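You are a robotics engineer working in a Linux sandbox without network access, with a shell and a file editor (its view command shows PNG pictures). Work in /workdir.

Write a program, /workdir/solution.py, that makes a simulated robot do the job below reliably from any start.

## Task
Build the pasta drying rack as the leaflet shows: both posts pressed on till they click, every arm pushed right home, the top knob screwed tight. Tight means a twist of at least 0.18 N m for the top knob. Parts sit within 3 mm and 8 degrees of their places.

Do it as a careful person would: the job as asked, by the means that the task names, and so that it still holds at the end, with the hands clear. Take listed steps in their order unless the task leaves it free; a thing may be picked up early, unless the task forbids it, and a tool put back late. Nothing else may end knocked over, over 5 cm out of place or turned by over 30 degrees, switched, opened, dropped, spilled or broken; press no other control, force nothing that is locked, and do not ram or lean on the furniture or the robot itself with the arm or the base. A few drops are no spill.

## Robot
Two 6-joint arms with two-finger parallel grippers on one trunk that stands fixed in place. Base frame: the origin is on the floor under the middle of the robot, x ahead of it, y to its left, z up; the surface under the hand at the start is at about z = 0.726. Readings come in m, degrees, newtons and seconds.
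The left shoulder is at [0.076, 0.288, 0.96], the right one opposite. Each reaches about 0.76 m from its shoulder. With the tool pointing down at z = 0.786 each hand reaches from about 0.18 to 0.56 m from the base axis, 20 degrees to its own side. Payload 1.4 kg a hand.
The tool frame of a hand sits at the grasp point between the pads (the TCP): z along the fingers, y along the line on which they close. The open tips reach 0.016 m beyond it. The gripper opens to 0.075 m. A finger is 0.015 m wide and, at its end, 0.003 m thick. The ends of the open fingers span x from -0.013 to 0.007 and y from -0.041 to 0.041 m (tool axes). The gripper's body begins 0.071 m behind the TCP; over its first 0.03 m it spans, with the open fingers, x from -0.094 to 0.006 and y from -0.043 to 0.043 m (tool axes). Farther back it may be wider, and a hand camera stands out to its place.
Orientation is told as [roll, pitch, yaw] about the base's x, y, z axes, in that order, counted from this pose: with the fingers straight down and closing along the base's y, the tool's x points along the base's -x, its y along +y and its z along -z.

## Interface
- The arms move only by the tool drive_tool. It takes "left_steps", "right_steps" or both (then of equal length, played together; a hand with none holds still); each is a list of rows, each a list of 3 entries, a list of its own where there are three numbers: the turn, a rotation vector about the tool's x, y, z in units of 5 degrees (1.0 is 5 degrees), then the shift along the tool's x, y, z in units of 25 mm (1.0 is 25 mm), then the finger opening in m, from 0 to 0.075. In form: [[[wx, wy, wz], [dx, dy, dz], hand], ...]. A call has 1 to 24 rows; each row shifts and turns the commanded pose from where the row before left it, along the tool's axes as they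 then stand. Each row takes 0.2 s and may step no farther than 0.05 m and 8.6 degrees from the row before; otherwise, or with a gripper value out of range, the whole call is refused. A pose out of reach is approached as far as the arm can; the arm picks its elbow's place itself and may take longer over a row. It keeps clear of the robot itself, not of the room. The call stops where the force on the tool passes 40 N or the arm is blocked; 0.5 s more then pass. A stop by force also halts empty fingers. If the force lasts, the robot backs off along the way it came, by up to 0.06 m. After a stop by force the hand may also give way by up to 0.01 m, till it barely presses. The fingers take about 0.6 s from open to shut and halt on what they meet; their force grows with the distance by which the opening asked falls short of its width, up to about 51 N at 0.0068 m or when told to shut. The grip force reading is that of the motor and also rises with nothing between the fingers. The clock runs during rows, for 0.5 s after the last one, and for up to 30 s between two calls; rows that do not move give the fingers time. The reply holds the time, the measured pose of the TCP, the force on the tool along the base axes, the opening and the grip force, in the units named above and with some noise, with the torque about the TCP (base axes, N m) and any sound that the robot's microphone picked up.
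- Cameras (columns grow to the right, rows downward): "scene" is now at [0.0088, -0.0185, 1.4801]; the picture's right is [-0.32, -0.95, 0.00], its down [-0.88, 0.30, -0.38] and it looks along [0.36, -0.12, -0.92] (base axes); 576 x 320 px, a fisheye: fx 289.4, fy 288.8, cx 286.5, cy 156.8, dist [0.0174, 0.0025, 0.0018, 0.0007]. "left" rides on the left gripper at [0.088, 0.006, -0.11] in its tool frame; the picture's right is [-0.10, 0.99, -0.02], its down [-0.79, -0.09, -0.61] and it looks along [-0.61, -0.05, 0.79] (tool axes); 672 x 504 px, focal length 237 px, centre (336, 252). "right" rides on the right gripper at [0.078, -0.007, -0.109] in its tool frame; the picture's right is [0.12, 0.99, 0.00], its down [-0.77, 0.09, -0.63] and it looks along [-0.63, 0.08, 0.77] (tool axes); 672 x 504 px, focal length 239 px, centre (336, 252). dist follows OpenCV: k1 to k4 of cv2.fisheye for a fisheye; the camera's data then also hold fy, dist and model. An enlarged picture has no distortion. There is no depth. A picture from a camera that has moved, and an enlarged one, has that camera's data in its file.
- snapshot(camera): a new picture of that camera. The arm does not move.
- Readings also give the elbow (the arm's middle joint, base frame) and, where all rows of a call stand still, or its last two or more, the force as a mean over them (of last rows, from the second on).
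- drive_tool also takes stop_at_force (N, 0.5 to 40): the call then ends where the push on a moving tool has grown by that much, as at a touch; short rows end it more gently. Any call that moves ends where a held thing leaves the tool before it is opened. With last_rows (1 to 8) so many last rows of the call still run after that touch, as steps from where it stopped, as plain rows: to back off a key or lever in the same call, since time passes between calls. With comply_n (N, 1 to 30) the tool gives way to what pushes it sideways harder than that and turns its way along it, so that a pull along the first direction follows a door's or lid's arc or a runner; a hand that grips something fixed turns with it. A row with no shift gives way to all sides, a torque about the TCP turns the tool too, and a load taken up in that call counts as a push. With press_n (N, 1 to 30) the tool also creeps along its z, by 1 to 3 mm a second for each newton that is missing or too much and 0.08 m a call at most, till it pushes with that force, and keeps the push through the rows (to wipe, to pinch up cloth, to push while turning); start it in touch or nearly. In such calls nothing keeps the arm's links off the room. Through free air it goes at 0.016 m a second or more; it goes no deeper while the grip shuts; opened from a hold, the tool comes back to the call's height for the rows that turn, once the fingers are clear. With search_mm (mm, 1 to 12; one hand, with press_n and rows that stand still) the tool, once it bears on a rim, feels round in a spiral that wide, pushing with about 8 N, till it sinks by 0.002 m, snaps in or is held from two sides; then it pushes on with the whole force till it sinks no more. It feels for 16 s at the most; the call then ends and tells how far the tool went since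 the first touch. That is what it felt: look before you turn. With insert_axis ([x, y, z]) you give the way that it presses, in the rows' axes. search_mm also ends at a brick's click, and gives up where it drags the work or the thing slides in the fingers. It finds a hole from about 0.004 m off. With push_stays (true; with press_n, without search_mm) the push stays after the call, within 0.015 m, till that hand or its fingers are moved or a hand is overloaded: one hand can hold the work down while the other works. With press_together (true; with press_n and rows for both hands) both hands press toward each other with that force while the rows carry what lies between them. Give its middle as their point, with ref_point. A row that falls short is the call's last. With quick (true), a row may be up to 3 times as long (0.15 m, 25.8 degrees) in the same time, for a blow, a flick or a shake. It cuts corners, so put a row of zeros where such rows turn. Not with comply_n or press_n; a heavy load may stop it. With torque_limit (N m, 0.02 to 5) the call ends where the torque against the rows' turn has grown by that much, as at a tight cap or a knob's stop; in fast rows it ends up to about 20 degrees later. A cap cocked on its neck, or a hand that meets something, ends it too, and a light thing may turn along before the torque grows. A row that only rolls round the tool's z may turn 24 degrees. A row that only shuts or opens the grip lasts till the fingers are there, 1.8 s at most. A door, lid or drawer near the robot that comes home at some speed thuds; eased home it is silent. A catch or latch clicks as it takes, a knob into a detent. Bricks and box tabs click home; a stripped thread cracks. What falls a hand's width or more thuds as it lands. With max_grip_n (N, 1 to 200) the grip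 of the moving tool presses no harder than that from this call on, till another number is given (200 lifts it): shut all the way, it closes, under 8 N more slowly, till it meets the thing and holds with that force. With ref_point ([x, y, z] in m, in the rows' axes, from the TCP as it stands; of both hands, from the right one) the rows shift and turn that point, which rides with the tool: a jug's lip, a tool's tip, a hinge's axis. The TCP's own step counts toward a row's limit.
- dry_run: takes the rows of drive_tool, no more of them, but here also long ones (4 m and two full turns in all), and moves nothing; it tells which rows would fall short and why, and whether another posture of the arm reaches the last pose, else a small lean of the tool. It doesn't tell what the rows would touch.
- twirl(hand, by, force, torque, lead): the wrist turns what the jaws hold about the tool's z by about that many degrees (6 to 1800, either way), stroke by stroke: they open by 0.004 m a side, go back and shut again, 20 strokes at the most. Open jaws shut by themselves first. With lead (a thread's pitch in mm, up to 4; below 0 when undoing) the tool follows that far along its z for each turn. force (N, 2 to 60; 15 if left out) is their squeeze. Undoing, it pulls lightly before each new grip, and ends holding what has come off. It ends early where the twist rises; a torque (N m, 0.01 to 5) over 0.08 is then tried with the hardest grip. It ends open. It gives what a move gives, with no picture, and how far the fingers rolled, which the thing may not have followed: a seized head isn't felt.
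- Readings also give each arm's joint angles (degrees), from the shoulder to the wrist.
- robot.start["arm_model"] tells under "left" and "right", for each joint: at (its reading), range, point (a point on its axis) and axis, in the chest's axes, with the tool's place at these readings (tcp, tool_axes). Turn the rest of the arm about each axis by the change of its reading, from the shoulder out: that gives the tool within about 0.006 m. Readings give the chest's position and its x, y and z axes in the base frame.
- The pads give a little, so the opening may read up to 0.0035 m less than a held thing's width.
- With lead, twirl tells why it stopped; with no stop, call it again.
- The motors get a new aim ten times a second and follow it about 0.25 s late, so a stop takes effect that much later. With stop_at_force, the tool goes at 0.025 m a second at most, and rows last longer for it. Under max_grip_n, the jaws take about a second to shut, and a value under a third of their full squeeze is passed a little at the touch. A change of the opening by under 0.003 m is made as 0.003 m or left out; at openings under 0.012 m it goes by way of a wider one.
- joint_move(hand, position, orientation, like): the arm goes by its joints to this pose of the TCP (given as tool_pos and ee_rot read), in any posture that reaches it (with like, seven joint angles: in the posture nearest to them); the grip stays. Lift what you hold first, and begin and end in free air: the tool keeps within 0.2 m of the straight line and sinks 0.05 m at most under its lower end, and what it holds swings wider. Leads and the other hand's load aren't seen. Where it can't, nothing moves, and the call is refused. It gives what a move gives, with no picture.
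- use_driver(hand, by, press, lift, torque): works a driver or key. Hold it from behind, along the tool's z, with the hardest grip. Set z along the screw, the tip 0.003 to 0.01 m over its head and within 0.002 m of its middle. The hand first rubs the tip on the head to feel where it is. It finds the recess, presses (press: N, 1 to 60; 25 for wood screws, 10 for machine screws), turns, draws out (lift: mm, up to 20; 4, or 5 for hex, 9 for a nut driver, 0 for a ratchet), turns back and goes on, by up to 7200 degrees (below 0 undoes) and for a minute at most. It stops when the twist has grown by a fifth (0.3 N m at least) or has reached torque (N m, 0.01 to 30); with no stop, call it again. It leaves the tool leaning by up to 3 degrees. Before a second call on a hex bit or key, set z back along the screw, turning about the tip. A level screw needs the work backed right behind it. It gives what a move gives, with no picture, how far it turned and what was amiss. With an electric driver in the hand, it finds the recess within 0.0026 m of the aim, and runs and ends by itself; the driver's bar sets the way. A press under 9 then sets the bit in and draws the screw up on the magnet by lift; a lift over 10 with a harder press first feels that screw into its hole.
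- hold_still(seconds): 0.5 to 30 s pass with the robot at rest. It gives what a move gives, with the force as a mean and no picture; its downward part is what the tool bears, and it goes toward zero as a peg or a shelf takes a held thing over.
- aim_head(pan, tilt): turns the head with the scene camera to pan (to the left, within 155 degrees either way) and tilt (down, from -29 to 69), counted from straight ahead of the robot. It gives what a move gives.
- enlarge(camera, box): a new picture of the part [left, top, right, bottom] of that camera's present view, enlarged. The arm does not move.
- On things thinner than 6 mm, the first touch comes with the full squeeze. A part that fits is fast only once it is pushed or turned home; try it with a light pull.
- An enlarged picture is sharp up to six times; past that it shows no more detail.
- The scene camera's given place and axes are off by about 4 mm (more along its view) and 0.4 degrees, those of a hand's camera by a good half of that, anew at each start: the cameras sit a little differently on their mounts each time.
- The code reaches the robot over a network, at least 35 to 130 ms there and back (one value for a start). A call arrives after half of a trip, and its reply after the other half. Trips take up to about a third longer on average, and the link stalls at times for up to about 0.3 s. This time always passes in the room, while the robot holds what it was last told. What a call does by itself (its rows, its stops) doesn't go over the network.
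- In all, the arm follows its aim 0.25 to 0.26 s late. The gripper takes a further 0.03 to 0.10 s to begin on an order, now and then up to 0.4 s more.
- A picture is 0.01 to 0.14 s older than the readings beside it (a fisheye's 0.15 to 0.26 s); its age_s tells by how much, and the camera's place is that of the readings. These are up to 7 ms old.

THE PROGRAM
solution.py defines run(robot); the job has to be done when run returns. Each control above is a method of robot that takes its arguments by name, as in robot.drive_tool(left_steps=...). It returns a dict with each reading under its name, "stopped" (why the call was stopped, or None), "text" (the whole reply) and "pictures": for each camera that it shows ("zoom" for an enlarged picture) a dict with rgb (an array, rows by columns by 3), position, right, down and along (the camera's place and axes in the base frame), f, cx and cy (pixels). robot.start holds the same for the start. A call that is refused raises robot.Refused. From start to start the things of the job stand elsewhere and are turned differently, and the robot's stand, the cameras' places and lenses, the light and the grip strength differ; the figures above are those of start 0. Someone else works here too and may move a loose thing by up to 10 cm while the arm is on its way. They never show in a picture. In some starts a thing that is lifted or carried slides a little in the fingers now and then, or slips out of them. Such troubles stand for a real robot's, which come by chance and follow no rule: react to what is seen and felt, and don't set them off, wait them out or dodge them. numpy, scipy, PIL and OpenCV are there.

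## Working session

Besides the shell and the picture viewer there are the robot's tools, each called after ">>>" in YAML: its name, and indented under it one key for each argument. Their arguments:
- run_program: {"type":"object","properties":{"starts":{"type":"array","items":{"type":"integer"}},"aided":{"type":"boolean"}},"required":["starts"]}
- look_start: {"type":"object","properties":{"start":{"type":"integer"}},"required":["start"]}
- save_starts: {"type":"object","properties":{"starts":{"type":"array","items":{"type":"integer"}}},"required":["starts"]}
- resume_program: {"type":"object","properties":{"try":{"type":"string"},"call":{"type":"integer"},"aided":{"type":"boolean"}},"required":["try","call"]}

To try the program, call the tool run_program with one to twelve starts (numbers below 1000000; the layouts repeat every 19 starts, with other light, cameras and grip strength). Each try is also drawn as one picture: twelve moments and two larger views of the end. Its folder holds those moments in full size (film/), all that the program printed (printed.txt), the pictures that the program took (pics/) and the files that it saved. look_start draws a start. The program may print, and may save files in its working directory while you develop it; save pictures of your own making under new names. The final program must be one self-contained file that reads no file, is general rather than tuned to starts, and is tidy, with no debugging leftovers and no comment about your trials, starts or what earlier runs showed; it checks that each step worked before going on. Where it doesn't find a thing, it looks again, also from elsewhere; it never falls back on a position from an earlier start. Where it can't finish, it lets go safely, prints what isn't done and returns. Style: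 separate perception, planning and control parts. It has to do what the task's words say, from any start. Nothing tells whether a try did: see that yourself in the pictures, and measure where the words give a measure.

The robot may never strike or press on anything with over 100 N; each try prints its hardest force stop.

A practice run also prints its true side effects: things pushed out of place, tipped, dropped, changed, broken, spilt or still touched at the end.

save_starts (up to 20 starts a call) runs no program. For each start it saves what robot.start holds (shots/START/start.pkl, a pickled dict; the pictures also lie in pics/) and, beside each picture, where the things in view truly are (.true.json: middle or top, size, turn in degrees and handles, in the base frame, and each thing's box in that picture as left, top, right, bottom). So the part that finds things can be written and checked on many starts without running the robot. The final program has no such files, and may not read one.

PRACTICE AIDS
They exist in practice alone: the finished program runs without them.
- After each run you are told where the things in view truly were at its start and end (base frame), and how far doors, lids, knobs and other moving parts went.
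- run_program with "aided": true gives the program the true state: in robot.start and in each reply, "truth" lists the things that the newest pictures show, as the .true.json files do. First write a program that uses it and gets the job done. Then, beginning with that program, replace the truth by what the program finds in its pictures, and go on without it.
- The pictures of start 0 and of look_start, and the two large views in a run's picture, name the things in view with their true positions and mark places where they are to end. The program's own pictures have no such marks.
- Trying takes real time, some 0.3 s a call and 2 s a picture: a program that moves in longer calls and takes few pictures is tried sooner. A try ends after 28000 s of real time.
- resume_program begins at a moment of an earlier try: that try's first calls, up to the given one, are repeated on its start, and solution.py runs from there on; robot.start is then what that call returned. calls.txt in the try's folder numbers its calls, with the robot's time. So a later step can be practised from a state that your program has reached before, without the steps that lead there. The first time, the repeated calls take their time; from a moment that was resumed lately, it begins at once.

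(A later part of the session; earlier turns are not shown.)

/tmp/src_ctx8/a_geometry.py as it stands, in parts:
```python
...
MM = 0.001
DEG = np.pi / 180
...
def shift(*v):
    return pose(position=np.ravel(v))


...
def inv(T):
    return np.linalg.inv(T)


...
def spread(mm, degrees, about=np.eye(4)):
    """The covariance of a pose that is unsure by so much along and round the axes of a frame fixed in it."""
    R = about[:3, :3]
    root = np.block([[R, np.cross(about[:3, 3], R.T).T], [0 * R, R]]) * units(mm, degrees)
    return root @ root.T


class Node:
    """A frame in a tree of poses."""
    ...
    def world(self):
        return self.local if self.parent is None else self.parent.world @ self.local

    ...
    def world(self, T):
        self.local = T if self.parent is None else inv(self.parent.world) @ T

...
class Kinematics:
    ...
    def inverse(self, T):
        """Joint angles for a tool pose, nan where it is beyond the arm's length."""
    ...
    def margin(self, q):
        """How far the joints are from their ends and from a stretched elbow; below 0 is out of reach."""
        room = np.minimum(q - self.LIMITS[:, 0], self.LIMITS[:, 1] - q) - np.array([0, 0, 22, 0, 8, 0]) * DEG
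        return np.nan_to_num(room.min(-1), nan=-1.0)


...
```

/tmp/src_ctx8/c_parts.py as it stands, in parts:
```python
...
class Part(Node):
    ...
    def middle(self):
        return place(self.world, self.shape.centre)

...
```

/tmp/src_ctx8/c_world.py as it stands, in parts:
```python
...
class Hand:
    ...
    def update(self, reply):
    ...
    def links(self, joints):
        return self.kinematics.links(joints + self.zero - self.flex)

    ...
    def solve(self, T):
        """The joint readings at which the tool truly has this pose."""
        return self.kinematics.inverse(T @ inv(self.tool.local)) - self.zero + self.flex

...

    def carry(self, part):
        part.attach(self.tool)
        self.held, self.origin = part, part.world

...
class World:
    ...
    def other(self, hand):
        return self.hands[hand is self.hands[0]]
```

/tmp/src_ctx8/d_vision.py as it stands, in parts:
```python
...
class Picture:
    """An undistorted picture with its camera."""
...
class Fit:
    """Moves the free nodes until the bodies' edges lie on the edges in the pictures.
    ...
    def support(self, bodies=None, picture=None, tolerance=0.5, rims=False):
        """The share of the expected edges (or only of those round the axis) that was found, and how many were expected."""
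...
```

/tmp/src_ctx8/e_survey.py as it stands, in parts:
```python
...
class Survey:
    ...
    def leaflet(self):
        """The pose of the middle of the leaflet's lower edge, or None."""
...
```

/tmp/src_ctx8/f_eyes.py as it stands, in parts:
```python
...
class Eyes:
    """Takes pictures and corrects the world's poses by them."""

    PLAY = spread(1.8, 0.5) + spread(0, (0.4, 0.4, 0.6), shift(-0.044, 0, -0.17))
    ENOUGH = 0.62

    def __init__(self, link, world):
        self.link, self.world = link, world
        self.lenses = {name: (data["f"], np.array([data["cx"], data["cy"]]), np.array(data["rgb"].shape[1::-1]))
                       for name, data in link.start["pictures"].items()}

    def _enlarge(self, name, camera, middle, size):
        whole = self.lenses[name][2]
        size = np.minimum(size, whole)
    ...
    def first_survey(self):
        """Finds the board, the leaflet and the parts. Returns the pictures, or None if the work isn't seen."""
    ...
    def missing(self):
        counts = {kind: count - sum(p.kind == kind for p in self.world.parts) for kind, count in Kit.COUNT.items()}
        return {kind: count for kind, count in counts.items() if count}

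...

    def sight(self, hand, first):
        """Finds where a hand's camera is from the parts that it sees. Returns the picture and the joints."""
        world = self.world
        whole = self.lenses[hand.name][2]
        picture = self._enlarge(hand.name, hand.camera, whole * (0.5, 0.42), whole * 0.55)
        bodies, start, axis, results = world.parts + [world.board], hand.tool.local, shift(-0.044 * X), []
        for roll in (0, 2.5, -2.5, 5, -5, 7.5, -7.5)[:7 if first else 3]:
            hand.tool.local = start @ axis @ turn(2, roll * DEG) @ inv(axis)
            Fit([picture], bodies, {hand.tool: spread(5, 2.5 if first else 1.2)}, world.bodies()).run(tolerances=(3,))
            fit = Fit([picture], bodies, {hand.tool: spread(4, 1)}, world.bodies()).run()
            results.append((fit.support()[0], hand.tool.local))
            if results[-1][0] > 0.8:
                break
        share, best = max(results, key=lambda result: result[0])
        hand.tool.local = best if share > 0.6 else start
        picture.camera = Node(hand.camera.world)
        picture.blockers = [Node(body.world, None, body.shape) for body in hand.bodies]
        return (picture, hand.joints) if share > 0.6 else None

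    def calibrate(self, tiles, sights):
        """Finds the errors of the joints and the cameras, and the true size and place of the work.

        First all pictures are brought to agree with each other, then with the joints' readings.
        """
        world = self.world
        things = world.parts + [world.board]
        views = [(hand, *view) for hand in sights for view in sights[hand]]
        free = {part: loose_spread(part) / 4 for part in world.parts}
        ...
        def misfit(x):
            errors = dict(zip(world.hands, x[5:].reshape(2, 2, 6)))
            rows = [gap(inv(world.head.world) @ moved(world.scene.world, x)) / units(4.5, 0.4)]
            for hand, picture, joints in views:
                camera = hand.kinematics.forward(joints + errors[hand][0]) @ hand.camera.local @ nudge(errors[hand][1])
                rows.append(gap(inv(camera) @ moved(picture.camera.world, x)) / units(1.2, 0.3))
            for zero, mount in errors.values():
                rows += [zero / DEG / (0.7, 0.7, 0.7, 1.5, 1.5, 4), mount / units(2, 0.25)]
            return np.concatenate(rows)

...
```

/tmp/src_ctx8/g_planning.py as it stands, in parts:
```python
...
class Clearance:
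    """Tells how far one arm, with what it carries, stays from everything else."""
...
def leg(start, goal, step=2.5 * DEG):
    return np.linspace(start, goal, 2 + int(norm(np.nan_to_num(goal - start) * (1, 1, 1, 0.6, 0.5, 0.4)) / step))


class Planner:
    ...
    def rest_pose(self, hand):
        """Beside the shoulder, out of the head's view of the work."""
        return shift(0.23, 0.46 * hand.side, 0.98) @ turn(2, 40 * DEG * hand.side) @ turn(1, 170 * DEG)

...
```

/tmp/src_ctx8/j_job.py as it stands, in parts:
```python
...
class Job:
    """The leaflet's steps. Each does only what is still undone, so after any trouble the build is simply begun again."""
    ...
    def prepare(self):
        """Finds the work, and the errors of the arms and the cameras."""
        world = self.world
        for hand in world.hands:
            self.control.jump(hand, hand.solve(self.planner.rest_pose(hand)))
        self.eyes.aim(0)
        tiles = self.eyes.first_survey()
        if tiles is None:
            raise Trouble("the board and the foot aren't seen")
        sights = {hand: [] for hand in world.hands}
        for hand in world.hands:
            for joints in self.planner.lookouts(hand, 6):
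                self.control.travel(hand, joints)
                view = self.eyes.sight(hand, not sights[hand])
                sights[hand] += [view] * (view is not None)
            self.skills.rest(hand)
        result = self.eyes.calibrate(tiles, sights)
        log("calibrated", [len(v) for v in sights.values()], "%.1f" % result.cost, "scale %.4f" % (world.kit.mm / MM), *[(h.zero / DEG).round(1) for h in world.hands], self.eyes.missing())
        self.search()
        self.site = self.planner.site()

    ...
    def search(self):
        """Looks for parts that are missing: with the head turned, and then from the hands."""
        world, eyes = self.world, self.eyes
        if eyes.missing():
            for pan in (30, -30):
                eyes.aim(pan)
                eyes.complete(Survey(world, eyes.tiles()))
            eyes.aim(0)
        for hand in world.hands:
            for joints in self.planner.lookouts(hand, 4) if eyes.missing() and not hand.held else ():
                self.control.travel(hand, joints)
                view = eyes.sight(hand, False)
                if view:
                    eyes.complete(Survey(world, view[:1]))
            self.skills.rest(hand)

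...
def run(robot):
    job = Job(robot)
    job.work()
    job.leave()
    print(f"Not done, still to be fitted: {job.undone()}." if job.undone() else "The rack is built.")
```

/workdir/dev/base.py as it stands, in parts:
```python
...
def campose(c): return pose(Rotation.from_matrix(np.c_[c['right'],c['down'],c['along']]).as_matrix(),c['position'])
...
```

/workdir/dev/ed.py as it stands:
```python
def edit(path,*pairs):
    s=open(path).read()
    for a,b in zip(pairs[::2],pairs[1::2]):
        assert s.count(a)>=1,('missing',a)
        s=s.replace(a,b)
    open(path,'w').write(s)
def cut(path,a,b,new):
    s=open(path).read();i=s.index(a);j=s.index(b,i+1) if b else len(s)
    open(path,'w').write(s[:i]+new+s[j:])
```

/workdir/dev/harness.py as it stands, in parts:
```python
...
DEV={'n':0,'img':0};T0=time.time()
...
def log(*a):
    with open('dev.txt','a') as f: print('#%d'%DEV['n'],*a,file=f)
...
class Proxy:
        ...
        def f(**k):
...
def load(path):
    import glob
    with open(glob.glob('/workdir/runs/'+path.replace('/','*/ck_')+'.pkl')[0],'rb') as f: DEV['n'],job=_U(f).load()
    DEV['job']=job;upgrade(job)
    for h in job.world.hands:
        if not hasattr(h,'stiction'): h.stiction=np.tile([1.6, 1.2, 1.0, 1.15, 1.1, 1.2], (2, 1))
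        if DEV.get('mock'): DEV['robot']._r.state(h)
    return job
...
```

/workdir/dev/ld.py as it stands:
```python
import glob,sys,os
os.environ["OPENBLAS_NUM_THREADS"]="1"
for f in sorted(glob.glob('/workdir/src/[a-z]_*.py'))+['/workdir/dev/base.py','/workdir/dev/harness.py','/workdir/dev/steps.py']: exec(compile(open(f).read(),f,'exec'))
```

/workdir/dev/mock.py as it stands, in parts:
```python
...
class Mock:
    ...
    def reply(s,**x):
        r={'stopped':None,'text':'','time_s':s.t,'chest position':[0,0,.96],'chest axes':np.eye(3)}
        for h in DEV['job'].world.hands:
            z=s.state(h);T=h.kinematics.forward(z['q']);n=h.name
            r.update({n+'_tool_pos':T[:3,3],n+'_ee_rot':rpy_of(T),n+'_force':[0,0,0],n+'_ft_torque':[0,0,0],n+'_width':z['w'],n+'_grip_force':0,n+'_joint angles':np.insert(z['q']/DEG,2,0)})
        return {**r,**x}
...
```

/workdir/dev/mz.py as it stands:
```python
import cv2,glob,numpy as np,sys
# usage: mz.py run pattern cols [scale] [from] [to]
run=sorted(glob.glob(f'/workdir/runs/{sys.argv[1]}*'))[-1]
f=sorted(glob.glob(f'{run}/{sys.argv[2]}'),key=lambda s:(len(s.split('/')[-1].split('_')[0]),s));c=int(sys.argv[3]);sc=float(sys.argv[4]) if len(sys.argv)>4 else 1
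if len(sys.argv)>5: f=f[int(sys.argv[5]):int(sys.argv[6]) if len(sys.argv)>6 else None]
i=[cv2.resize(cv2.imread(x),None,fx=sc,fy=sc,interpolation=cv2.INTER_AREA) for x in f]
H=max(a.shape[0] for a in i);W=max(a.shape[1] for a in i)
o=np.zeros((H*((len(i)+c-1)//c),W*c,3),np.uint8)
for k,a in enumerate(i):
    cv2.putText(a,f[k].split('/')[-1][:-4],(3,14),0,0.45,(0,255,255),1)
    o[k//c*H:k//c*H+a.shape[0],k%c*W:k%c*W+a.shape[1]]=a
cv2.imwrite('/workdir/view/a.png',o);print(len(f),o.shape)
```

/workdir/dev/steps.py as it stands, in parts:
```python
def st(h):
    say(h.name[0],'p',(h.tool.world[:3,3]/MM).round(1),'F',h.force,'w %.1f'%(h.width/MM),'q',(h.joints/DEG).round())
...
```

```bash
cd /workdir && cat > dev/r1.py <<'E'
exec(open('dev/ld.py').read())
for ck,hi in (('048_start104/trouble173',0),('048_start104/trouble197',1),('048_start104/trouble208',0),('048_start110/trouble79',0)):
    job=load(ck);w=job.world;h=w.hands[hi]
    c=Clearance(w,h)
    print(ck,(h.joints/DEG).round(0),'margin',h.kinematics.margin(h.joints)/DEG,'room',c(h.joints)/MM,h.tool.world[:3,3],'held',h.held and h.held.kind, 'rest',c(h.solve(job.planner.rest_pose(h)))/MM, 'other',w.other(h).tool.world[:3,3])
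    print('  ',[(p.kind,p.middle.round(3)) for p in w.parts if p.kind in('short post','knob','hub')],w.leaflet and w.leaflet.world[:3,3])
    T=h.tool.world
    for way in (0.03*Z,0.06*Z,-0.04*T[:3,2],0.04*h.side*Y,-0.04*X): print('    ',way.round(2),(c(leg(h.joints,h.solve(shift(way)@T)))/MM).round(0))
E
python dev/r1.py
```

```text
048_start104/trouble173 [ 53.  21. 121.  26. 146.  65.] margin 23.787961385653666 room [8.281] [0.36  0.084 0.86 ] held None rest [30.] other [ 0.224 -0.462  0.979]
   [('hub', array([ 0.684, -0.222,  0.749])), ('hub', array([0.489, 0.51 , 0.749])), ('knob', array([0.55 , 0.033, 0.749])), ('short post', array([0.564, 0.314, 0.747]))] [0.726 0.18  0.725]
     [0.   0.   0.03] [8. 8. 9. 8.]
     [0.   0.   0.06] [ 8.  9.  8.  8.  8. 11. 13.]
     [-0.03 -0.02  0.02] [  8.   5.   3.  -2.  -7.  -8. -12.]
     [0.   0.04 0.  ] [ 8.  2. -2. -5. -8. -7. -4.]
     [-0.04 -0.   -0.  ] [ 8.  3.  2.  1. -0. -2.]
048_start104/trouble197 [52. 32. 76. 41. 93.  6.] margin 46.670925974522724 room [13.434] [0.375 0.081 0.932] held None rest [30.] other [0.229 0.46  0.979]
   [('hub', array([ 0.684, -0.221,  0.749])), ('hub', array([0.488, 0.51 , 0.749])), ('knob', array([0.55 , 0.032, 0.749])), ('short post', array([0.564, 0.314, 0.748]))] [0.726 0.18  0.725]
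     [0.   0.   0.03] [13. 14. 14. 14. 15.]
     [0.   0.   0.06] [13. 14. 14. 14. 18. 26. 30. 30.]
     [-0.01 -0.01  0.03] [13. 13. 18. 29.]
     [-0.   -0.04 -0.  ] [13.  8.  9. 13. 18. 22. 27.]
     [-0.04 -0.   -0.  ] [13.  8. 11. 16. 22. 27.]
048_start104/trouble208 [-45.  -7. 111.  71.  86.  -9.] margin 17.433551200991506 room [30.] [0.229 0.46  0.979] held None rest [30.] other [ 0.231 -0.461  0.98 ]
   [('hub', array([ 0.683, -0.221,  0.75 ])), ('hub', array([0.488, 0.509, 0.75 ])), ('knob', array([0.55 , 0.032, 0.749])), ('short post', array([0.564, 0.314, 0.748]))] [0.726 0.18  0.725]
     [0.   0.   0.03] [30. 30. 30. 30. 30.]
     [0.   0.   0.06] [30. 30. 30. 30. 30. 30. 30. 30.]
     [-0.01 -0.    0.04] [30. 30. 30. 30. 30. 30.]
     [0.   0.04 0.  ] [30. 30. 30. 30. 30. 30.]
     [-0.04 -0.   -0.  ] [30. 30. 30. 30. 30. 30.]
048_start110/trouble79 [25. 63. 50. 68. 89. 12.] margin 19.97780384912312 room [30.] [0.476 0.098 0.798] held long post rest [30.] other [ 0.238 -0.462  0.98 ]
   [('hub', array([ 0.552, -0.211,  0.745])), ('hub', array([0.452, 0.416, 0.744])), ('knob', array([ 0.504, -0.045,  0.746])), ('short post', array([0.488, 0.239, 0.745]))] [0.578 0.153 0.722]
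     [0.   0.   0.03] [30. 30. 30. 30.]
     [0.   0.   0.06] [30. 30. 30. 30. 30. 30. 30.]
     [-0.   -0.    0.04] [30. 30. 30. 30. 30.]
     [0.   0.04 0.  ] [30. 30. 29. 30. 30. 23.]
     [-0.04 -0.   -0.  ] [30. 30. 30. 30. 30. 30. 30. 30. 30. 30. 30.]
```

```bash
cd /workdir && python dev/mz.py 048_start104 'pics/*zoom.png' 4 0.5 6 18
```

```text
12 (756, 1344, 3)
```

View /workdir/view/a.png

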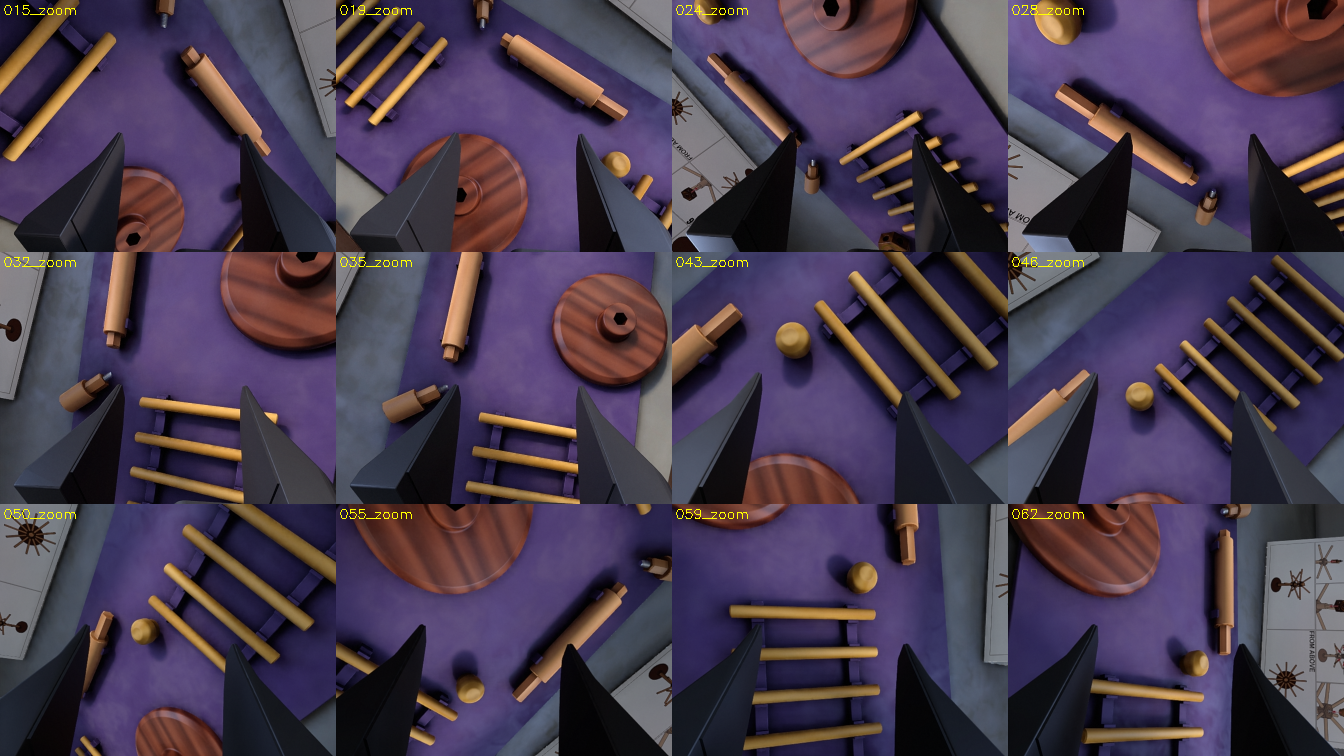

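```bash
cd /workdir && cat src/d_vision.py; cat runs/048_start104/pics/015_zoom.json; cat dev/s3.py; grep -h calibrated runs/04[4-8]*/dev.txt
```

```text
# ======================================================================================
# Perception: fitting the edges of modelled bodies to pictures
# ======================================================================================


class Picture:
    """An undistorted picture with its camera."""

    def __init__(self, data, camera):
        self.rgb, self.camera = data["rgb"], camera
        self.f, self.centre = data["f"], np.array([data["cx"], data["cy"]]) - 0.5
        self.size = np.array(self.rgb.shape[1::-1])
        self.blockers, self._levels = [], {}

    def project(self, points):
        local = place(inv(self.camera.world), points)
        return self.f * local[..., :2] / np.maximum(local[..., 2:], 1e-4) + self.centre

    def rays(self, pixels):
        plane = (np.asarray(pixels, float) - self.centre) / self.f
        return unit(np.concatenate([plane, np.ones_like(plane[..., :1])], -1) @ self.camera.world[:3, :3].T)

    def at_height(self, pixels, z):
        eye, rays = self.camera.world[:3, 3], self.rays(pixels)
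        return eye + rays * (z - eye[2]) / rays[..., 2:]

    def shows(self, pixels, border=3):
        return ((pixels > border) & (pixels < self.size - border)).all(-1)

    def sample(self, blur, pixels):
        if blur not in self._levels:
            self._levels[blur] = cv2.GaussianBlur(self.rgb.astype(np.float32), (0, 0), blur)
        maps = np.asarray(pixels, np.float32).reshape(len(pixels), -1, 2)
        values = cv2.remap(self._levels[blur], maps, None, cv2.INTER_LINEAR, borderMode=cv2.BORDER_REPLICATE)
        return values.reshape(np.shape(pixels)[:-1] + (3,))


def tone(rgb):
    """Brightness and two colour differences, logarithmic so that shade doesn't matter."""
    return np.log(rgb + 25) @ np.float32([[1 / 3, 1, -0.5], [1 / 3, 0, 1], [1 / 3, -1, -0.5]])


class Trace:
    """The edge samples of one body that one picture should show."""

    def __init__(self, picture, body, blockers, most=260):
        self.picture, self.body = picture, body
        eye, T = picture.camera.world[:3, 3], body.world
        points, tangents, outward, weight = body.shape.outline(place(inv(T), eye))
        world = place(T, points)
        keep = np.flatnonzero(picture.shows(picture.project(world)))
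        for other in [*blockers, *picture.blockers]:
            if len(keep):
                back = inv(other.world)
                margin = other.shape.slack if other is not body else -0.3 * MM
                keep = keep[~other.shape.hides(place(back, eye), place(back, world[keep]), margin)]
        self.seen = len(keep)
        if len(keep) > most:
            keep = keep[np.linspace(0, len(keep) - 1, most).astype(int)]
        self.points, self.weight = points[keep], weight[keep]
        self.pixels = self.project()
        along = unit(picture.project(place(T, self.points + 1e-4 * tangents[keep])) - self.pixels)
        outside = picture.project(place(T, self.points + 1e-4 * outward[keep])) - self.pixels
        self.normal = along[:, ::-1] * (1, -1)
        self.normal[(self.normal * outside).sum(1) < 0] *= -1
        self.rim = np.abs(tangents[keep, 2]) < 0.5
        self.per_mm = picture.f * MM / np.median(norm(world[keep] - eye)) if len(keep) else 1.0

    def __len__(self):
        return len(self.points)

    def project(self):
        return self.picture.project(place(self.body.world, self.points))

    def strength(self, before, after, inside):
        """How much a step of colour looks like this body's edge, from 0 to 1."""
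        step = np.square(after - before).sum(-1)
        value = 0.6 * step / (step + 0.035 ** 2) + 0.4 * step / (step + 0.2 ** 2)
        if self.body.shape.pale:
            value = value * np.clip((inside[..., 1] - 0.02) / 0.15, 0.15, 1)
        return value

    def shift_scores(self, shifts, stride):
        """The summed edge strength under the samples for each shift of them all in the picture."""
        blur = 1.0 if stride < 2 else 2.0 if stride < 4 else 3.5
        some = slice(None, None, 1 + len(self) // 130)
        at, normal = self.pixels[some, None] + shifts, self.normal[some, None] * 1.5 * blur
        before, after = (tone(self.picture.sample(blur, at + k * normal)) for k in (-1, 1))
        return self.weight[some] @ self.strength(before, after, before) * some.step

    def search(self, reach, offset=(0, 0)):
        """Finds the strongest few edges along each sample's normal, within reach pixels."""
        blur = 1.0 if reach < 9 else 1.5
        steps = np.arange(-int(reach) - 4, int(reach) + 5)
        self.anchor = self.pixels + offset
        line = self.anchor[:, None] + self.normal[:, None] * steps[:, None]
        side = self.normal[:, None, ::-1] * (1, -1) * min(2.0, 0.5 * self.per_mm)
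        rgb = sum(self.picture.sample(blur, line + k * side) for k in (-1, 0, 1)) / 3
        colour = tone(rgb)
        self.lit = np.clip((rgb.mean(-1).max(1) - 15) / 25, 0.15, 1) if self.body.shape.pale else 1
        slope, wide = norm(colour[:, 4:-2] - colour[:, 2:-4]), norm(colour[:, 8:] - colour[:, :-8]) / 4
        value = self.strength(colour[:, 2:-6], colour[:, 6:-2], colour[:, 1:-7])
        value *= (slope[:, 1:-1] >= slope[:, :-2]) & (slope[:, 1:-1] > slope[:, 2:]) & self.picture.shows(line[:, 4:-4])
        value *= np.clip(2 * (slope[:, 1:-1] / (wide + 1e-6) - 1), 0.1, 1)
        step = rgb[:, 6:-2] - rgb[:, 2:-6]
        bulge = rgb[:, 3:-5] + rgb[:, 4:-4] + rgb[:, 5:-3] - 1.5 * (rgb[:, 6:-2] + rgb[:, 2:-6])
        exact = steps[4:-4] - np.clip(1.5 * (bulge * step).sum(-1) / (np.square(step).sum(-1) + 1e-6), -1.2, 1.2)
        best = np.argsort(-value, 1)[:, :4]
        self.values = np.take_along_axis(value, best, 1)
        self.offsets = np.where(self.values > 0, np.take_along_axis(exact, best, 1), 0)

    def match(self, tolerance, at=None):
        """For each sample: how far off the likeliest edge lies, in pixels, and how far it is to be trusted."""
        now = ((self.project() - self.anchor) * self.normal).sum(1, keepdims=True)
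        trust = self.values / (1 + ((self.offsets - (now if at is None else at)) / tolerance) ** 2) ** 2
        pick = trust.argmax(1)[:, None]
        return np.take_along_axis(self.offsets - now, pick, 1)[:, 0], np.take_along_axis(trust, pick, 1)[:, 0]

    def jacobian(self, free):
        """How the samples move along their normals when the free nodes are nudged."""
        camera, points = self.picture.camera.world, place(self.body.world, self.points)
        local = place(inv(camera), points)
        slope = np.c_[self.normal, -(self.normal * local[:, :2]).sum(1) / local[:, 2]]
        slope = (slope * self.picture.f / local[:, 2:]) @ camera[:3, :3].T
        J = np.zeros((len(self), 6 * len(free)))
        for i, node in enumerate(free):
            sign = (node in self.body.chain()) - (node in self.picture.camera.chain())
            if sign:
                T = node.world
                J[:, 6 * i:6 * i + 6] = sign * np.c_[slope @ T[:3, :3], np.cross(points - T[:3, 3], slope) @ T[:3, :3]]
        return J


class Fit:
    """Moves the free nodes until the bodies' edges lie on the edges in the pictures.

    free gives each such node the covariance of its present pose.
    """

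    def __init__(self, pictures, bodies, free, blockers=()):
        self.pictures, self.bodies = pictures, bodies
        self.blockers = list(dict.fromkeys([*bodies, *blockers]))
        nodes = [n for end in [*bodies, *(p.camera for p in pictures)] for n in end.chain()]
        self.free = [n for n in free if n in nodes]
        self.priors = [n.local for n in self.free]
        self.covariance = block_diag(*(free[n] + 1e-12 * np.eye(6) for n in self.free))
        self.stiffness = self.information = inv(self.covariance)
        self.traces = []

    def _trace(self):
        traces = (Trace(p, b, self.blockers) for p in self.pictures for b in self.bodies)
        self.traces = [t for t in traces if len(t) > 3]

    def _mover(self, trace):
        """The nearest free node that moves this body in its picture."""
        body, camera = trace.body.chain(), trace.picture.camera.chain()
        return next((n for n in body + camera if n in self.free and (n in body) != (n in camera)), None)

    def _capture(self):
        """Slides each group of bodies over each picture, as far as the priors allow, to where it fits best."""
        groups = {}
        for trace in self.traces:
            groups.setdefault((trace.picture, self._mover(trace)), []).append(trace)
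        for traces in groups.values():
            J = np.vstack([t.jacobian(self.free) for t in traces])
            sigma = np.sqrt(np.percentile((J @ self.covariance * J).sum(1), 80)) + 0.5
            stride = float(np.clip(0.9 * traces[0].per_mm, max(1.5, sigma / 8), max(6, sigma / 8)))
            axis = np.arange(-np.ceil(2.5 * sigma / stride), np.ceil(2.5 * sigma / stride) + 1) * stride
            shifts = np.stack(np.meshgrid(axis, axis), -1).reshape(-1, 2)
            shifts = shifts[norm(shifts) <= axis[-1]]
            score = sum(t.shift_scores(shifts, stride) for t in traces) / sum(t.weight.sum() for t in traces)
            best = shifts[np.argmax(score - 0.012 * np.square(norm(shifts) / sigma))]
            for trace in traces:
                trace.search(np.clip(4 * trace.per_mm, 5, 24), best)

    def strain(self):
        return np.concatenate([gap(inv(prior) @ n.local) for prior, n in zip(self.priors, self.free)])

    def _step(self, tolerance_mm, at=None):
        self.information = self.stiffness.copy()
        pull = -self.stiffness @ self.strain()
        for trace in self.traces:
            tolerance = np.hypot(tolerance_mm * trace.per_mm, 1.2)
            miss, trust = trace.match(tolerance, at)
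            J = trace.jacobian(self.free)
            weighted = J.T * (trust * trace.weight / tolerance ** 2)
            self.information += weighted @ J
            pull += weighted @ miss
        for node, step in zip(self.free, np.linalg.solve(self.information, pull).reshape(-1, 6)):
            node.local = node.local @ nudge(step)

    def run(self, capture=True, tolerances=(1.5, 0.7, 0.3)):
        if capture:
            self._trace()
            self._capture()
            for at in (0, None, None):
                self._step(2.5, at)
        for tolerance in tolerances:
            self._trace()
            for trace in self.traces:
                trace.search(np.clip(2.5 * tolerance * trace.per_mm, 3, 20))
            for _ in range(4):
                self._step(tolerance)
        return self

    def undo(self):
        for node, prior in zip(self.free, self.priors):
            node.local = prior

    def support(self, bodies=None, picture=None, tolerance=0.5, rims=False):
        """The share of the expected edges (or only of those round the axis) that was found, and how many were expected."""
        found = total = 0.0
        for trace in self.traces:
            if (bodies is None or trace.body in bodies) and picture in (None, trace.picture):
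                trust = trace.match(tolerance * np.hypot(trace.per_mm, 4.0))[1]
                weight = trace.weight * trace.lit * (trace.rim | (not rims))
                found += np.minimum(trust / 0.5, 1) @ weight
                total += weight.sum()
        return found / max(total, 1), total

    def certainty(self, body, tolerance=0.5):
        """The body's support, but less where only its sides were found and not its ends."""
        ends, count = self.support([body], None, tolerance, True)
        return min(self.support([body], None, tolerance)[0], ends + 0.2 + (count < 6))

    def gauges(self, body):
        """Whether enough of a body's ends was found to tell where it is along its axis."""
        ends, count = self.support([body], rims=True)
        return ends > 0.5 and count >= 6

    def denies(self, body, least):
        """Whether enough of a body should show to tell that it isn't there."""
        return self.certainty(body) < least and self.support([body])[1] > 12

    def doubt(self, a, b, point):
        """The largest standard deviation of a point of body a as seen from body b."""
        J = np.zeros((3, 6 * len(self.free)))
        for i, node in enumerate(self.free):
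            T, sign = node.world, (node in a.chain()) - (b is not None and node in b.chain())
            J[:, 6 * i:6 * i + 6] = sign * np.c_[T[:3, :3], np.cross(T[:3, :3].T, point - T[:3, 3]).T]
        return np.sqrt(np.linalg.eigvalsh(J @ np.linalg.solve(self.information, J.T))[-1])


{"position": [0.4401, 0.2892, 0.9848], "right": [0.7681, -0.5579, 0.314], "down": [-0.6376, -0.7107, 0.2971], "along": [0.0574, -0.4284, -0.9018], "f": 474.4, "cx": 336.9, "cy": 325.7, "age_s": 0.052}exec(open('/workdir/dev/mock.py').read().split("if __name__")[0])
ims=[]
for s in map(int,sys.argv[1:]):
    L=pickle.load(open(glob.glob(f'runs/00[78]_start{s if s!=1 else 20}/log.pkl')[0],'rb'));t0=time.time()
    m=Mock();m.start=pickle.load(open(f'shots/{s%19}/start.pkl','rb'));job=DEV['job']=Job(Proxy(m));w=job.world
    w.head.local=campose(L[2]);job.eyes.tiles=lambda:[Picture(c,w.scene) for c in L[2:]]
    for h in w.hands:
        q=h.solve(job.planner.rest_pose(h));m.st[h.name]={'T':job.planner.rest_pose(h),'q':q,'w':0.075};h.aim=m.st[h.name]['T']
    for h in w.hands: h.update(m.reply())
    job.eyes.first_survey();del job.eyes.tiles
    with open(f'worlds/{s}.pkl','wb') as f: _P(f).dump((0,job))
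    print(s,'s%.3f'%(w.kit.mm/MM),job.eyes.missing(),*['%s %.2f'%(k[:5],min([p.share for p in w.loose(k)],default=0)) for k in Kit.COUNT],'%.0fs'%(time.time()-t0),[int(angle_between(p.world[:3,2],Z)/DEG) for p in w.parts if p.kind in('hub','knob','short post')],flush=True)
    p=Picture(L[1],Node(campose(L[1])));f=Fit([p],w.parts+[w.board],{w.board:spread(1,1)});f._trace();im=draw(f,p,up=1.3)
    ims.append(im[200:570])
sheet(ims,3,sc=0.65,name=os.environ.get('O','view/a.png'))
#52 calibrated [6, 6] 31.6 scale 0.9877 [ 1.3 -0.2  0.8 -2.7  0.2 -0. ] [-2.3  0.4  0.1  1.8 -2.   2.5] {}
#54 calibrated [6, 6] 29.1 scale 1.0610 [ 0.3  0.4  0.1 -0.  -1.1  0.9] [-0.5  0.1  0.1  2.   2.2 -1.5] {}
#54 calibrated [6, 6] 24.0 scale 1.0497 [-0.6  0.5  0.1  0.1  0.2 -1.5] [ 0.5 -0.   0.  -0.4  1.  -0.3] {}
#54 calibrated [6, 3] 57.6 scale 0.9800 [ 1.4 -0.1  0.3  1.   1.1  2.1] [-1.4  0.5  0.3  4.3 -0.7 -0.8] {}
#53 calibrated [2, 6] 77.6 scale 1.0410 [ 1.6 -1.2  0.7 -3.6  3.2  6.2] [-1.4  0.8 -0.4  1.1 -0.2 -0.7] {'short post': 1}
#53 calibrated [6, 6] 23.2 scale 1.0093 [-1.6  0.1  0.2  1.9 -1.7 -2.4] [ 0.1 -0.1  0.5 -0.9 -0.8  0.4] {}
#52 calibrated [6, 6] 87.8 scale 1.0314 [-1.3  0.6  0.3  2.1  0.7 -3. ] [ 0.5 -0.2 -0.3  0.  -2.2 -0.7] {}
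#50 calibrated [4, 2] 15.6 scale 1.0555 [-0.5  0.   0.3 -1.2 -2.5  2.7] [-1.1  0.4  0.3  0.9  1.8 -2.1] {}
#54 calibrated [4, 5] 42.0 scale 1.0159 [0.2 0.2 0.6 1.3 1.6 2.4] [-1.2  0.7  0.1  2.6 -2.4 -1.6] {}
#51 calibrated [2, 6] 18.0 scale 1.0281 [ 0.7  0.2  0.5  0.3  4.1 -2.2] [-0.8  0.5  0.1  0.7 -2.7 -0.5] {}
#52 calibrated [6, 6] 25.1 scale 1.0504 [-0.6  0.   0.7 -1.8  1.   2.1] [-0.3 -0.2  0.1 -1.8 -1.3  1. ] {}
#52 calibrated [6, 6] 22.3 scale 1.0478 [ 0.7  0.4  0.1 -1.9  0.  -1.3] [-0.6  0.1  0.1  0.7  1.6  0.4] {}
#54 calibrated [6, 6] 60.6 scale 0.9954 [-0.8  0.7  0.6  0.4 -1.7 -3.7] [0.2 0.2 0.6 0.8 0.9 0.5] {}
#52 calibrated [6, 4] 30.5 scale 1.0398 [-0.1  0.   0.4 -3.7  1.   0.5] [-2.   0.1  0.4 -3.1 -3.8  1.2] {}
#53 calibrated [6, 6] 21.0 scale 1.0637 [ 0.3  0.3  0.3 -0.2 -1.1  1.3] [-0.5  0.3  0.7  1.2  2.3 -1.7] {}
```

```bash
cd /workdir && cat dev/mock.py && cat > dev/c3.py <<'E'
exec(open('/workdir/dev/mock.py').read().split("if __name__")[0])
import json
def pic(f):
    d=json.load(open(f[:-3]+'json'));d['rgb']=cv2.imread(f)[...,::-1].copy();return d
for name in sys.argv[1:]:
    d=glob.glob('runs/*%s'%name)[0];old=load(d[5:]+'/cal');t0=time.time()
    P=[pic(f) for f in sorted(glob.glob(d+'/pics/0[0-9][0-9]_zoom.png'))[:18]]
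    m=Mock();m.start=old.link.start;job=DEV['job']=Job(Proxy(m));w=job.world
    def put(h,T):
        m.st[h.name]={'T':T,'q':h.kinematics.inverse(T),'w':0.075};h.aim=T
    def sync():
        job.link.reply=m.reply()
        for h in w.hands: h.update(job.link.reply)
    for h in w.hands: put(h,job.planner.rest_pose(h))
    sync();w.head.local=campose(P[0]);it=iter(P)
    job.eyes._enlarge=lambda name,camera,*a:Picture(next(it),camera)
    tiles=job.eyes.first_survey();sights={h:[] for h in w.hands};out=[];log=lambda *a:out.append(' '.join(map(str,a)))
    for i,h in enumerate(w.hands):
        for p in P[6+6*i:12+6*i]:
            put(h,campose(p)@inv(h.mount));sync()
            v=job.eyes.sight(h,*[not sights[h]][:job.eyes.sight.__code__.co_argcount-2]);sights[h]+=[v]*(v is not None)
        put(h,job.planner.rest_pose(h));sync()
    r=job.eyes.calibrate(tiles,sights)
    print(name,[len(v) for v in sights.values()],'%.1f'%r.cost,'%.4f'%(w.kit.mm/MM),*[(h.zero/DEG).round(1) for h in w.hands],job.eyes.missing(),'%.0fs'%(time.time()-t0),'\n    ',*out,flush=True)
E
python - <<'E'
exec(open('/workdir/dev/ed.py').read())
edit('/workdir/src/f_eyes.py','''        hand.tool.local = best if share > 0.6 else start
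''','''        log("%.2f/%d" % (share, len(results)))
        hand.tool.local = best if share > 0.6 else start
''')
E
(python dev/c3.py 8_start103 8_start104 8_start106 > /tmp/a.txt 2>&1 & python dev/c3.py 8_start107 8_start109 8_start112 > /tmp/b.txt 2>&1; wait); cat /tmp/a.txt /tmp/b.txt
```

```text
# smoke test of dev/t.py on a kinematic stand-in with blank pictures
exec(open('/workdir/dev/ld.py').read())
class Mock:
    class Refused(Exception): pass
    def __init__(s): s.start=pickle.load(open('/workdir/shots/0/start.pkl','rb'));s.t=0;s.st={}
    def state(s,h): return s.st.setdefault(h.name,{'T':h.aim if h.aim is not None else h.reading,'q':h.joints,'w':h.width})
    def reply(s,**x):
        r={'stopped':None,'text':'','time_s':s.t,'chest position':[0,0,.96],'chest axes':np.eye(3)}
        for h in DEV['job'].world.hands:
            z=s.state(h);T=h.kinematics.forward(z['q']);n=h.name
            r.update({n+'_tool_pos':T[:3,3],n+'_ee_rot':rpy_of(T),n+'_force':[0,0,0],n+'_ft_torque':[0,0,0],n+'_width':z['w'],n+'_grip_force':0,n+'_joint angles':np.insert(z['q']/DEG,2,0)})
        return {**r,**x}
    def follow(s,h):
        z=s.state(h);c=h.kinematics.inverse(z['T']);assert not np.isnan(c).any(),'out of reach'
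        lead=DEV['job'].control.lead
        z['q']=np.clip(z['q'],c-lead(h,c,1),c-lead(h,c,-1))
    def drive_tool(s,**k):
        for h in DEV['job'].world.hands:
            z=s.state(h)
            for w,d,g in k.get(h.name+'_steps',[]):
                assert norm(w)*5<8.6 and norm(d)*25<50
                z['T']=z['T']@nudge(np.r_[np.array(d)*.025,np.array(w)*5*DEG]);s.follow(h);z['w']=max(g,DEV.get('width',0.01));s.t+=0.2
        s.t+=0.5;return s.reply()
    def joint_move(s,hand,position,orientation,like=None):
        h=DEV['job'].world.hands[hand=='right'];s.state(h)['T']=TP(position,orientation);s.follow(h);return s.reply()
    def enlarge(s,camera,box):
        T=DEV['job'].world.head.world
        return {'pictures':{'zoom':dict(rgb=np.zeros((504,672,3),np.uint8),f=500.,cx=336,cy=252,position=T[:3,3],right=T[:3,0],down=T[:3,1],along=T[:3,2])}}
    def __getattr__(s,n): return lambda **k:s.reply()
if __name__=='__main__':
    os.makedirs('/tmp/mock',exist_ok=True);os.chdir('/tmp/mock');os.system('rm -f *')
    f='/workdir/'+(sys.argv[1] if len(sys.argv)>1 else 'dev/t.py');exec(compile(open(f).read(),f,'exec'));DEV['mock']=1
    Eyes.ENOUGH=-1;Part.clicked=property(lambda s:True,lambda s,v:None);Skills.grips=lambda *a:True;Fit.run=lambda s,*a,**k:s;Controller.STIFFNESS0=Controller.STIFFNESS
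    _p=Controller.press;Controller.press=lambda s,g,l:_p(s,g,{h:0*v for h,v in l.items()})
    _t=Skills.take;Skills.take=lambda s,*h:(DEV.update(width=CARRYING[h[0].part.kind].width*s.world.kit.mm-0.0015),_t(s,*h))
    run(Mock())
8_start103 [6, 3] 58.8 0.9786 [ 1.5 -0.2  0.3  1.1  1.   2.1] [-1.4  0.4  0.3  4.7 -0.8 -0.8] {} 23s 
     0.90/1 0.92/1 0.91/1 0.74/3 0.90/1 0.91/1 0.95/1 0.93/1 0.92/1 0.36/3 0.39/3 0.25/3
8_start104 [6, 6] 101.6 1.0442 [ 2.3 -0.4  0.7 -4.9  3.   5.8] [-2.   1.1 -0.3  0.9 -0.1 -0.7] {'short post': 1} 33s 
     0.76/7 0.95/1 0.66/3 0.88/3 0.93/2 0.92/2 0.95/1 0.97/1 0.95/1 0.67/3 0.94/1 0.90/1
8_start106 [6, 6] 116.6 1.0388 [-1.4  0.6  0.3  2.   0.8 -3. ] [ 0.7 -0.4 -0.2  0.3 -2.1 -0.5] {} 21s 
     0.90/1 0.87/1 0.94/1 0.69/3 0.86/1 0.91/1 0.88/1 0.80/3 0.97/1 0.64/3 0.65/3 0.87/1
8_start107 [4, 3] 16.3 1.0550 [-0.4  0.1  0.3 -1.3 -2.6  2.7] [-1.   0.4  0.5  1.1  1.6 -1.6] {} 31s 
     0.90/1 0.89/1 0.90/1 0.90/1 0.34/3 0.48/3 0.83/3 0.93/1 0.93/1 0.36/3 0.17/3 0.38/3
8_start109 [2, 6] 20.5 1.0288 [ 0.7  0.3  0.6  0.2  3.9 -2.4] [-0.8  0.5  0.2  0.7 -2.7 -0.4] {} 18s 
     0.87/2 0.95/1 0.45/3 0.43/3 0.34/3 0.39/3 0.84/1 0.91/1 0.79/3 0.74/3 0.86/1 0.95/1
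8_start112 [5, 6] 26.2 0.9966 [-0.9  0.4  0.8  0.6 -1.9 -3.5] [0.3 0.1 0.5 0.9 0.9 0.5] {} 31s 
     0.80/7 0.93/1 0.54/3 0.66/3 0.92/2 0.89/1 0.90/1 0.88/1 0.89/1 0.81/2 0.92/1 0.95/1
```

```bash
cd /workdir && python - <<'E'
exec(open('/workdir/dev/ed.py').read())
cut('/workdir/src/f_eyes.py','    def sight(self, hand, first):','    def calibrate(','''    def sight(self, hand, tries=1):
        """Finds where a hand's camera is from the parts that it sees. Returns the picture and the joints, or None."""
        world = self.world
        whole = self.lenses[hand.name][2]
        picture = self._enlarge(hand.name, hand.camera, whole * (0.5, 0.42), whole * 0.55)
        bodies, results = world.parts + [world.board], []
        for error in [0, *np.random.default_rng(0).normal(0, self.JOINT_ERRORS, (tries - 1, 6))]:
            hand.tool.world = hand.links(hand.joints + error)[-1]
            Fit([picture], bodies, {hand.tool: spread(5, 2)}, world.bodies()).run(tolerances=(3,))
            fit = Fit([picture], bodies, {hand.tool: spread(4, 1)}, world.bodies()).run()
            results.append((fit.support()[0], hand.tool.local))
            if results[-1][0] > 0.86:
                break
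        share, best = max(results, key=lambda result: result[0])
        log("%.2f/%d" % (share, len(results)))
        hand.tool.local = best if share > 0.7 else np.eye(4)
        picture.camera = Node(hand.camera.world)
        picture.blockers = [Node(body.world, None, body.shape) for body in hand.bodies]
        return (picture, hand.joints) if share > 0.7 else None

''')
edit('/workdir/src/f_eyes.py','    ENOUGH = 0.62\n','    JOINT_ERRORS = np.array([1, 0.7, 0.7, 2, 2, 3]) * DEG\n    ENOUGH = 0.62\n','zero / DEG / (0.7, 0.7, 0.7, 1.5, 1.5, 4)','zero / self.JOINT_ERRORS')
edit('/workdir/src/c_world.py','''    def carry(self, part):''','''    def rezero(self):
        """Puts the error that was seen in the tool's pose down to the joints, so that it holds in other postures."""
        self.zero = self.kinematics.inverse(self.tool.world) - self.joints
        self.wrist.local, self.tool.local = self.tool.world, np.eye(4)

    def carry(self, part):''')
edit('/workdir/src/j_job.py','''                view = self.eyes.sight(hand, not sights[hand])
                sights[hand] += [view] * (view is not None)
''','''                view = self.eyes.sight(hand, 30)
                sights[hand] += [view] * (view is not None)
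                hand.rezero()
''','eyes.sight(hand, False)','eyes.sight(hand)')
edit('/workdir/dev/c3.py',"job.eyes.sight(h,*[not sights[h]][:job.eyes.sight.__code__.co_argcount-2]);","job.eyes.sight(h,30);h.rezero();")
E
sed -n '/def sight/,/def calibrate/p' src/f_eyes.py | tail -5
(python dev/c3.py 8_start103 8_start104 8_start106 8_start108 > /tmp/a.txt 2>&1 & python dev/c3.py 8_start107 8_start109 8_start112 8_start113 > /tmp/b.txt 2>&1; wait); cat /tmp/a.txt /tmp/b.txt
```

```text
        picture.camera = Node(hand.camera.world)
        picture.blockers = [Node(body.world, None, body.shape) for body in hand.bodies]
        return (picture, hand.joints) if share > 0.7 else None

    def calibrate(self, tiles, sights):
8_start103 [6, 6] 27.6 0.9916 [ 1.5 -0.2  1.2  0.3  1.1  1.9] [-1.6  0.4  0.6  4.6 -0.7 -0.7] {} 20s 
     0.90/1 0.92/1 0.91/1 0.92/1 0.90/1 0.92/1 0.95/1 0.93/1 0.92/1 0.93/1 0.94/1 0.93/1
8_start104 [6, 6] 38.3 1.0432 [ 2.4 -0.5  0.8 -5.   3.   5.8] [-2.   0.7 -0.1  1.  -0.1 -0.7] {'short post': 1} 30s 
     0.94/7 0.95/1 0.93/1 0.88/1 0.93/1 0.92/1 0.95/1 0.97/1 0.95/1 0.92/1 0.94/1 0.91/1
8_start106 [6, 6] 25.8 1.0321 [-1.   0.6  0.4  1.9  0.8 -3. ] [ 0.1 -0.1  0.3 -0.4 -2.2 -0.3] {} 40s 
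     0.88/5 0.86/1 0.94/1 0.86/7 0.88/1 0.91/1 0.88/2 0.80/30 0.97/1 0.86/30 0.93/1 0.87/1
8_start108 [6, 6] 22.3 1.0173 [ 0.3 -0.   0.6  1.9  1.8  2.8] [-1.1  0.4  0.2  2.9 -2.5 -1.7] {} 77s 
     0.88/1 0.84/30 0.86/30 0.80/30 0.93/1 0.88/1 0.81/30 0.91/1 0.92/1 0.82/30 0.87/1 0.89/1
8_start107 [6, 6] 24.1 1.0544 [ 0.1  0.   0.4 -1.4 -2.6  2.6] [-0.9  0.4  0.3  1.6  1.7 -1.2] {} 39s 
     0.90/1 0.89/1 0.90/1 0.90/1 0.86/2 0.93/1 0.84/30 0.93/1 0.93/1 0.93/1 0.86/1 0.91/1
8_start109 [6, 6] 24.1 1.0308 [ 1.   0.3  0.5  0.4  4.  -2. ] [-0.9  0.6  0.2  0.7 -2.7 -0.4] {} 41s 
     0.87/27 0.95/1 0.87/1 0.91/1 0.91/1 0.92/1 0.84/30 0.91/1 0.90/1 0.75/30 0.86/1 0.95/1
8_start112 [6, 6] 29.6 0.9957 [-0.8  0.2  0.6  1.  -1.9 -3.6] [0.3 0.  0.4 1.2 0.9 0.5] {} 38s 
     0.90/11 0.93/1 0.91/1 0.88/1 0.92/1 0.89/1 0.90/1 0.88/1 0.88/1 0.86/30 0.92/1 0.95/1
8_start113 [6, 6] 36.4 1.0372 [-0.   0.   0.5 -3.7  1.   0.4] [-2.  -0.1  0.3 -2.9 -4.2  1.4] {} 50s 
     0.79/30 0.91/1 0.84/30 0.86/17 0.85/30 0.91/1 0.94/1 0.96/1 0.96/1 0.88/1 0.94/1 0.95/1
```

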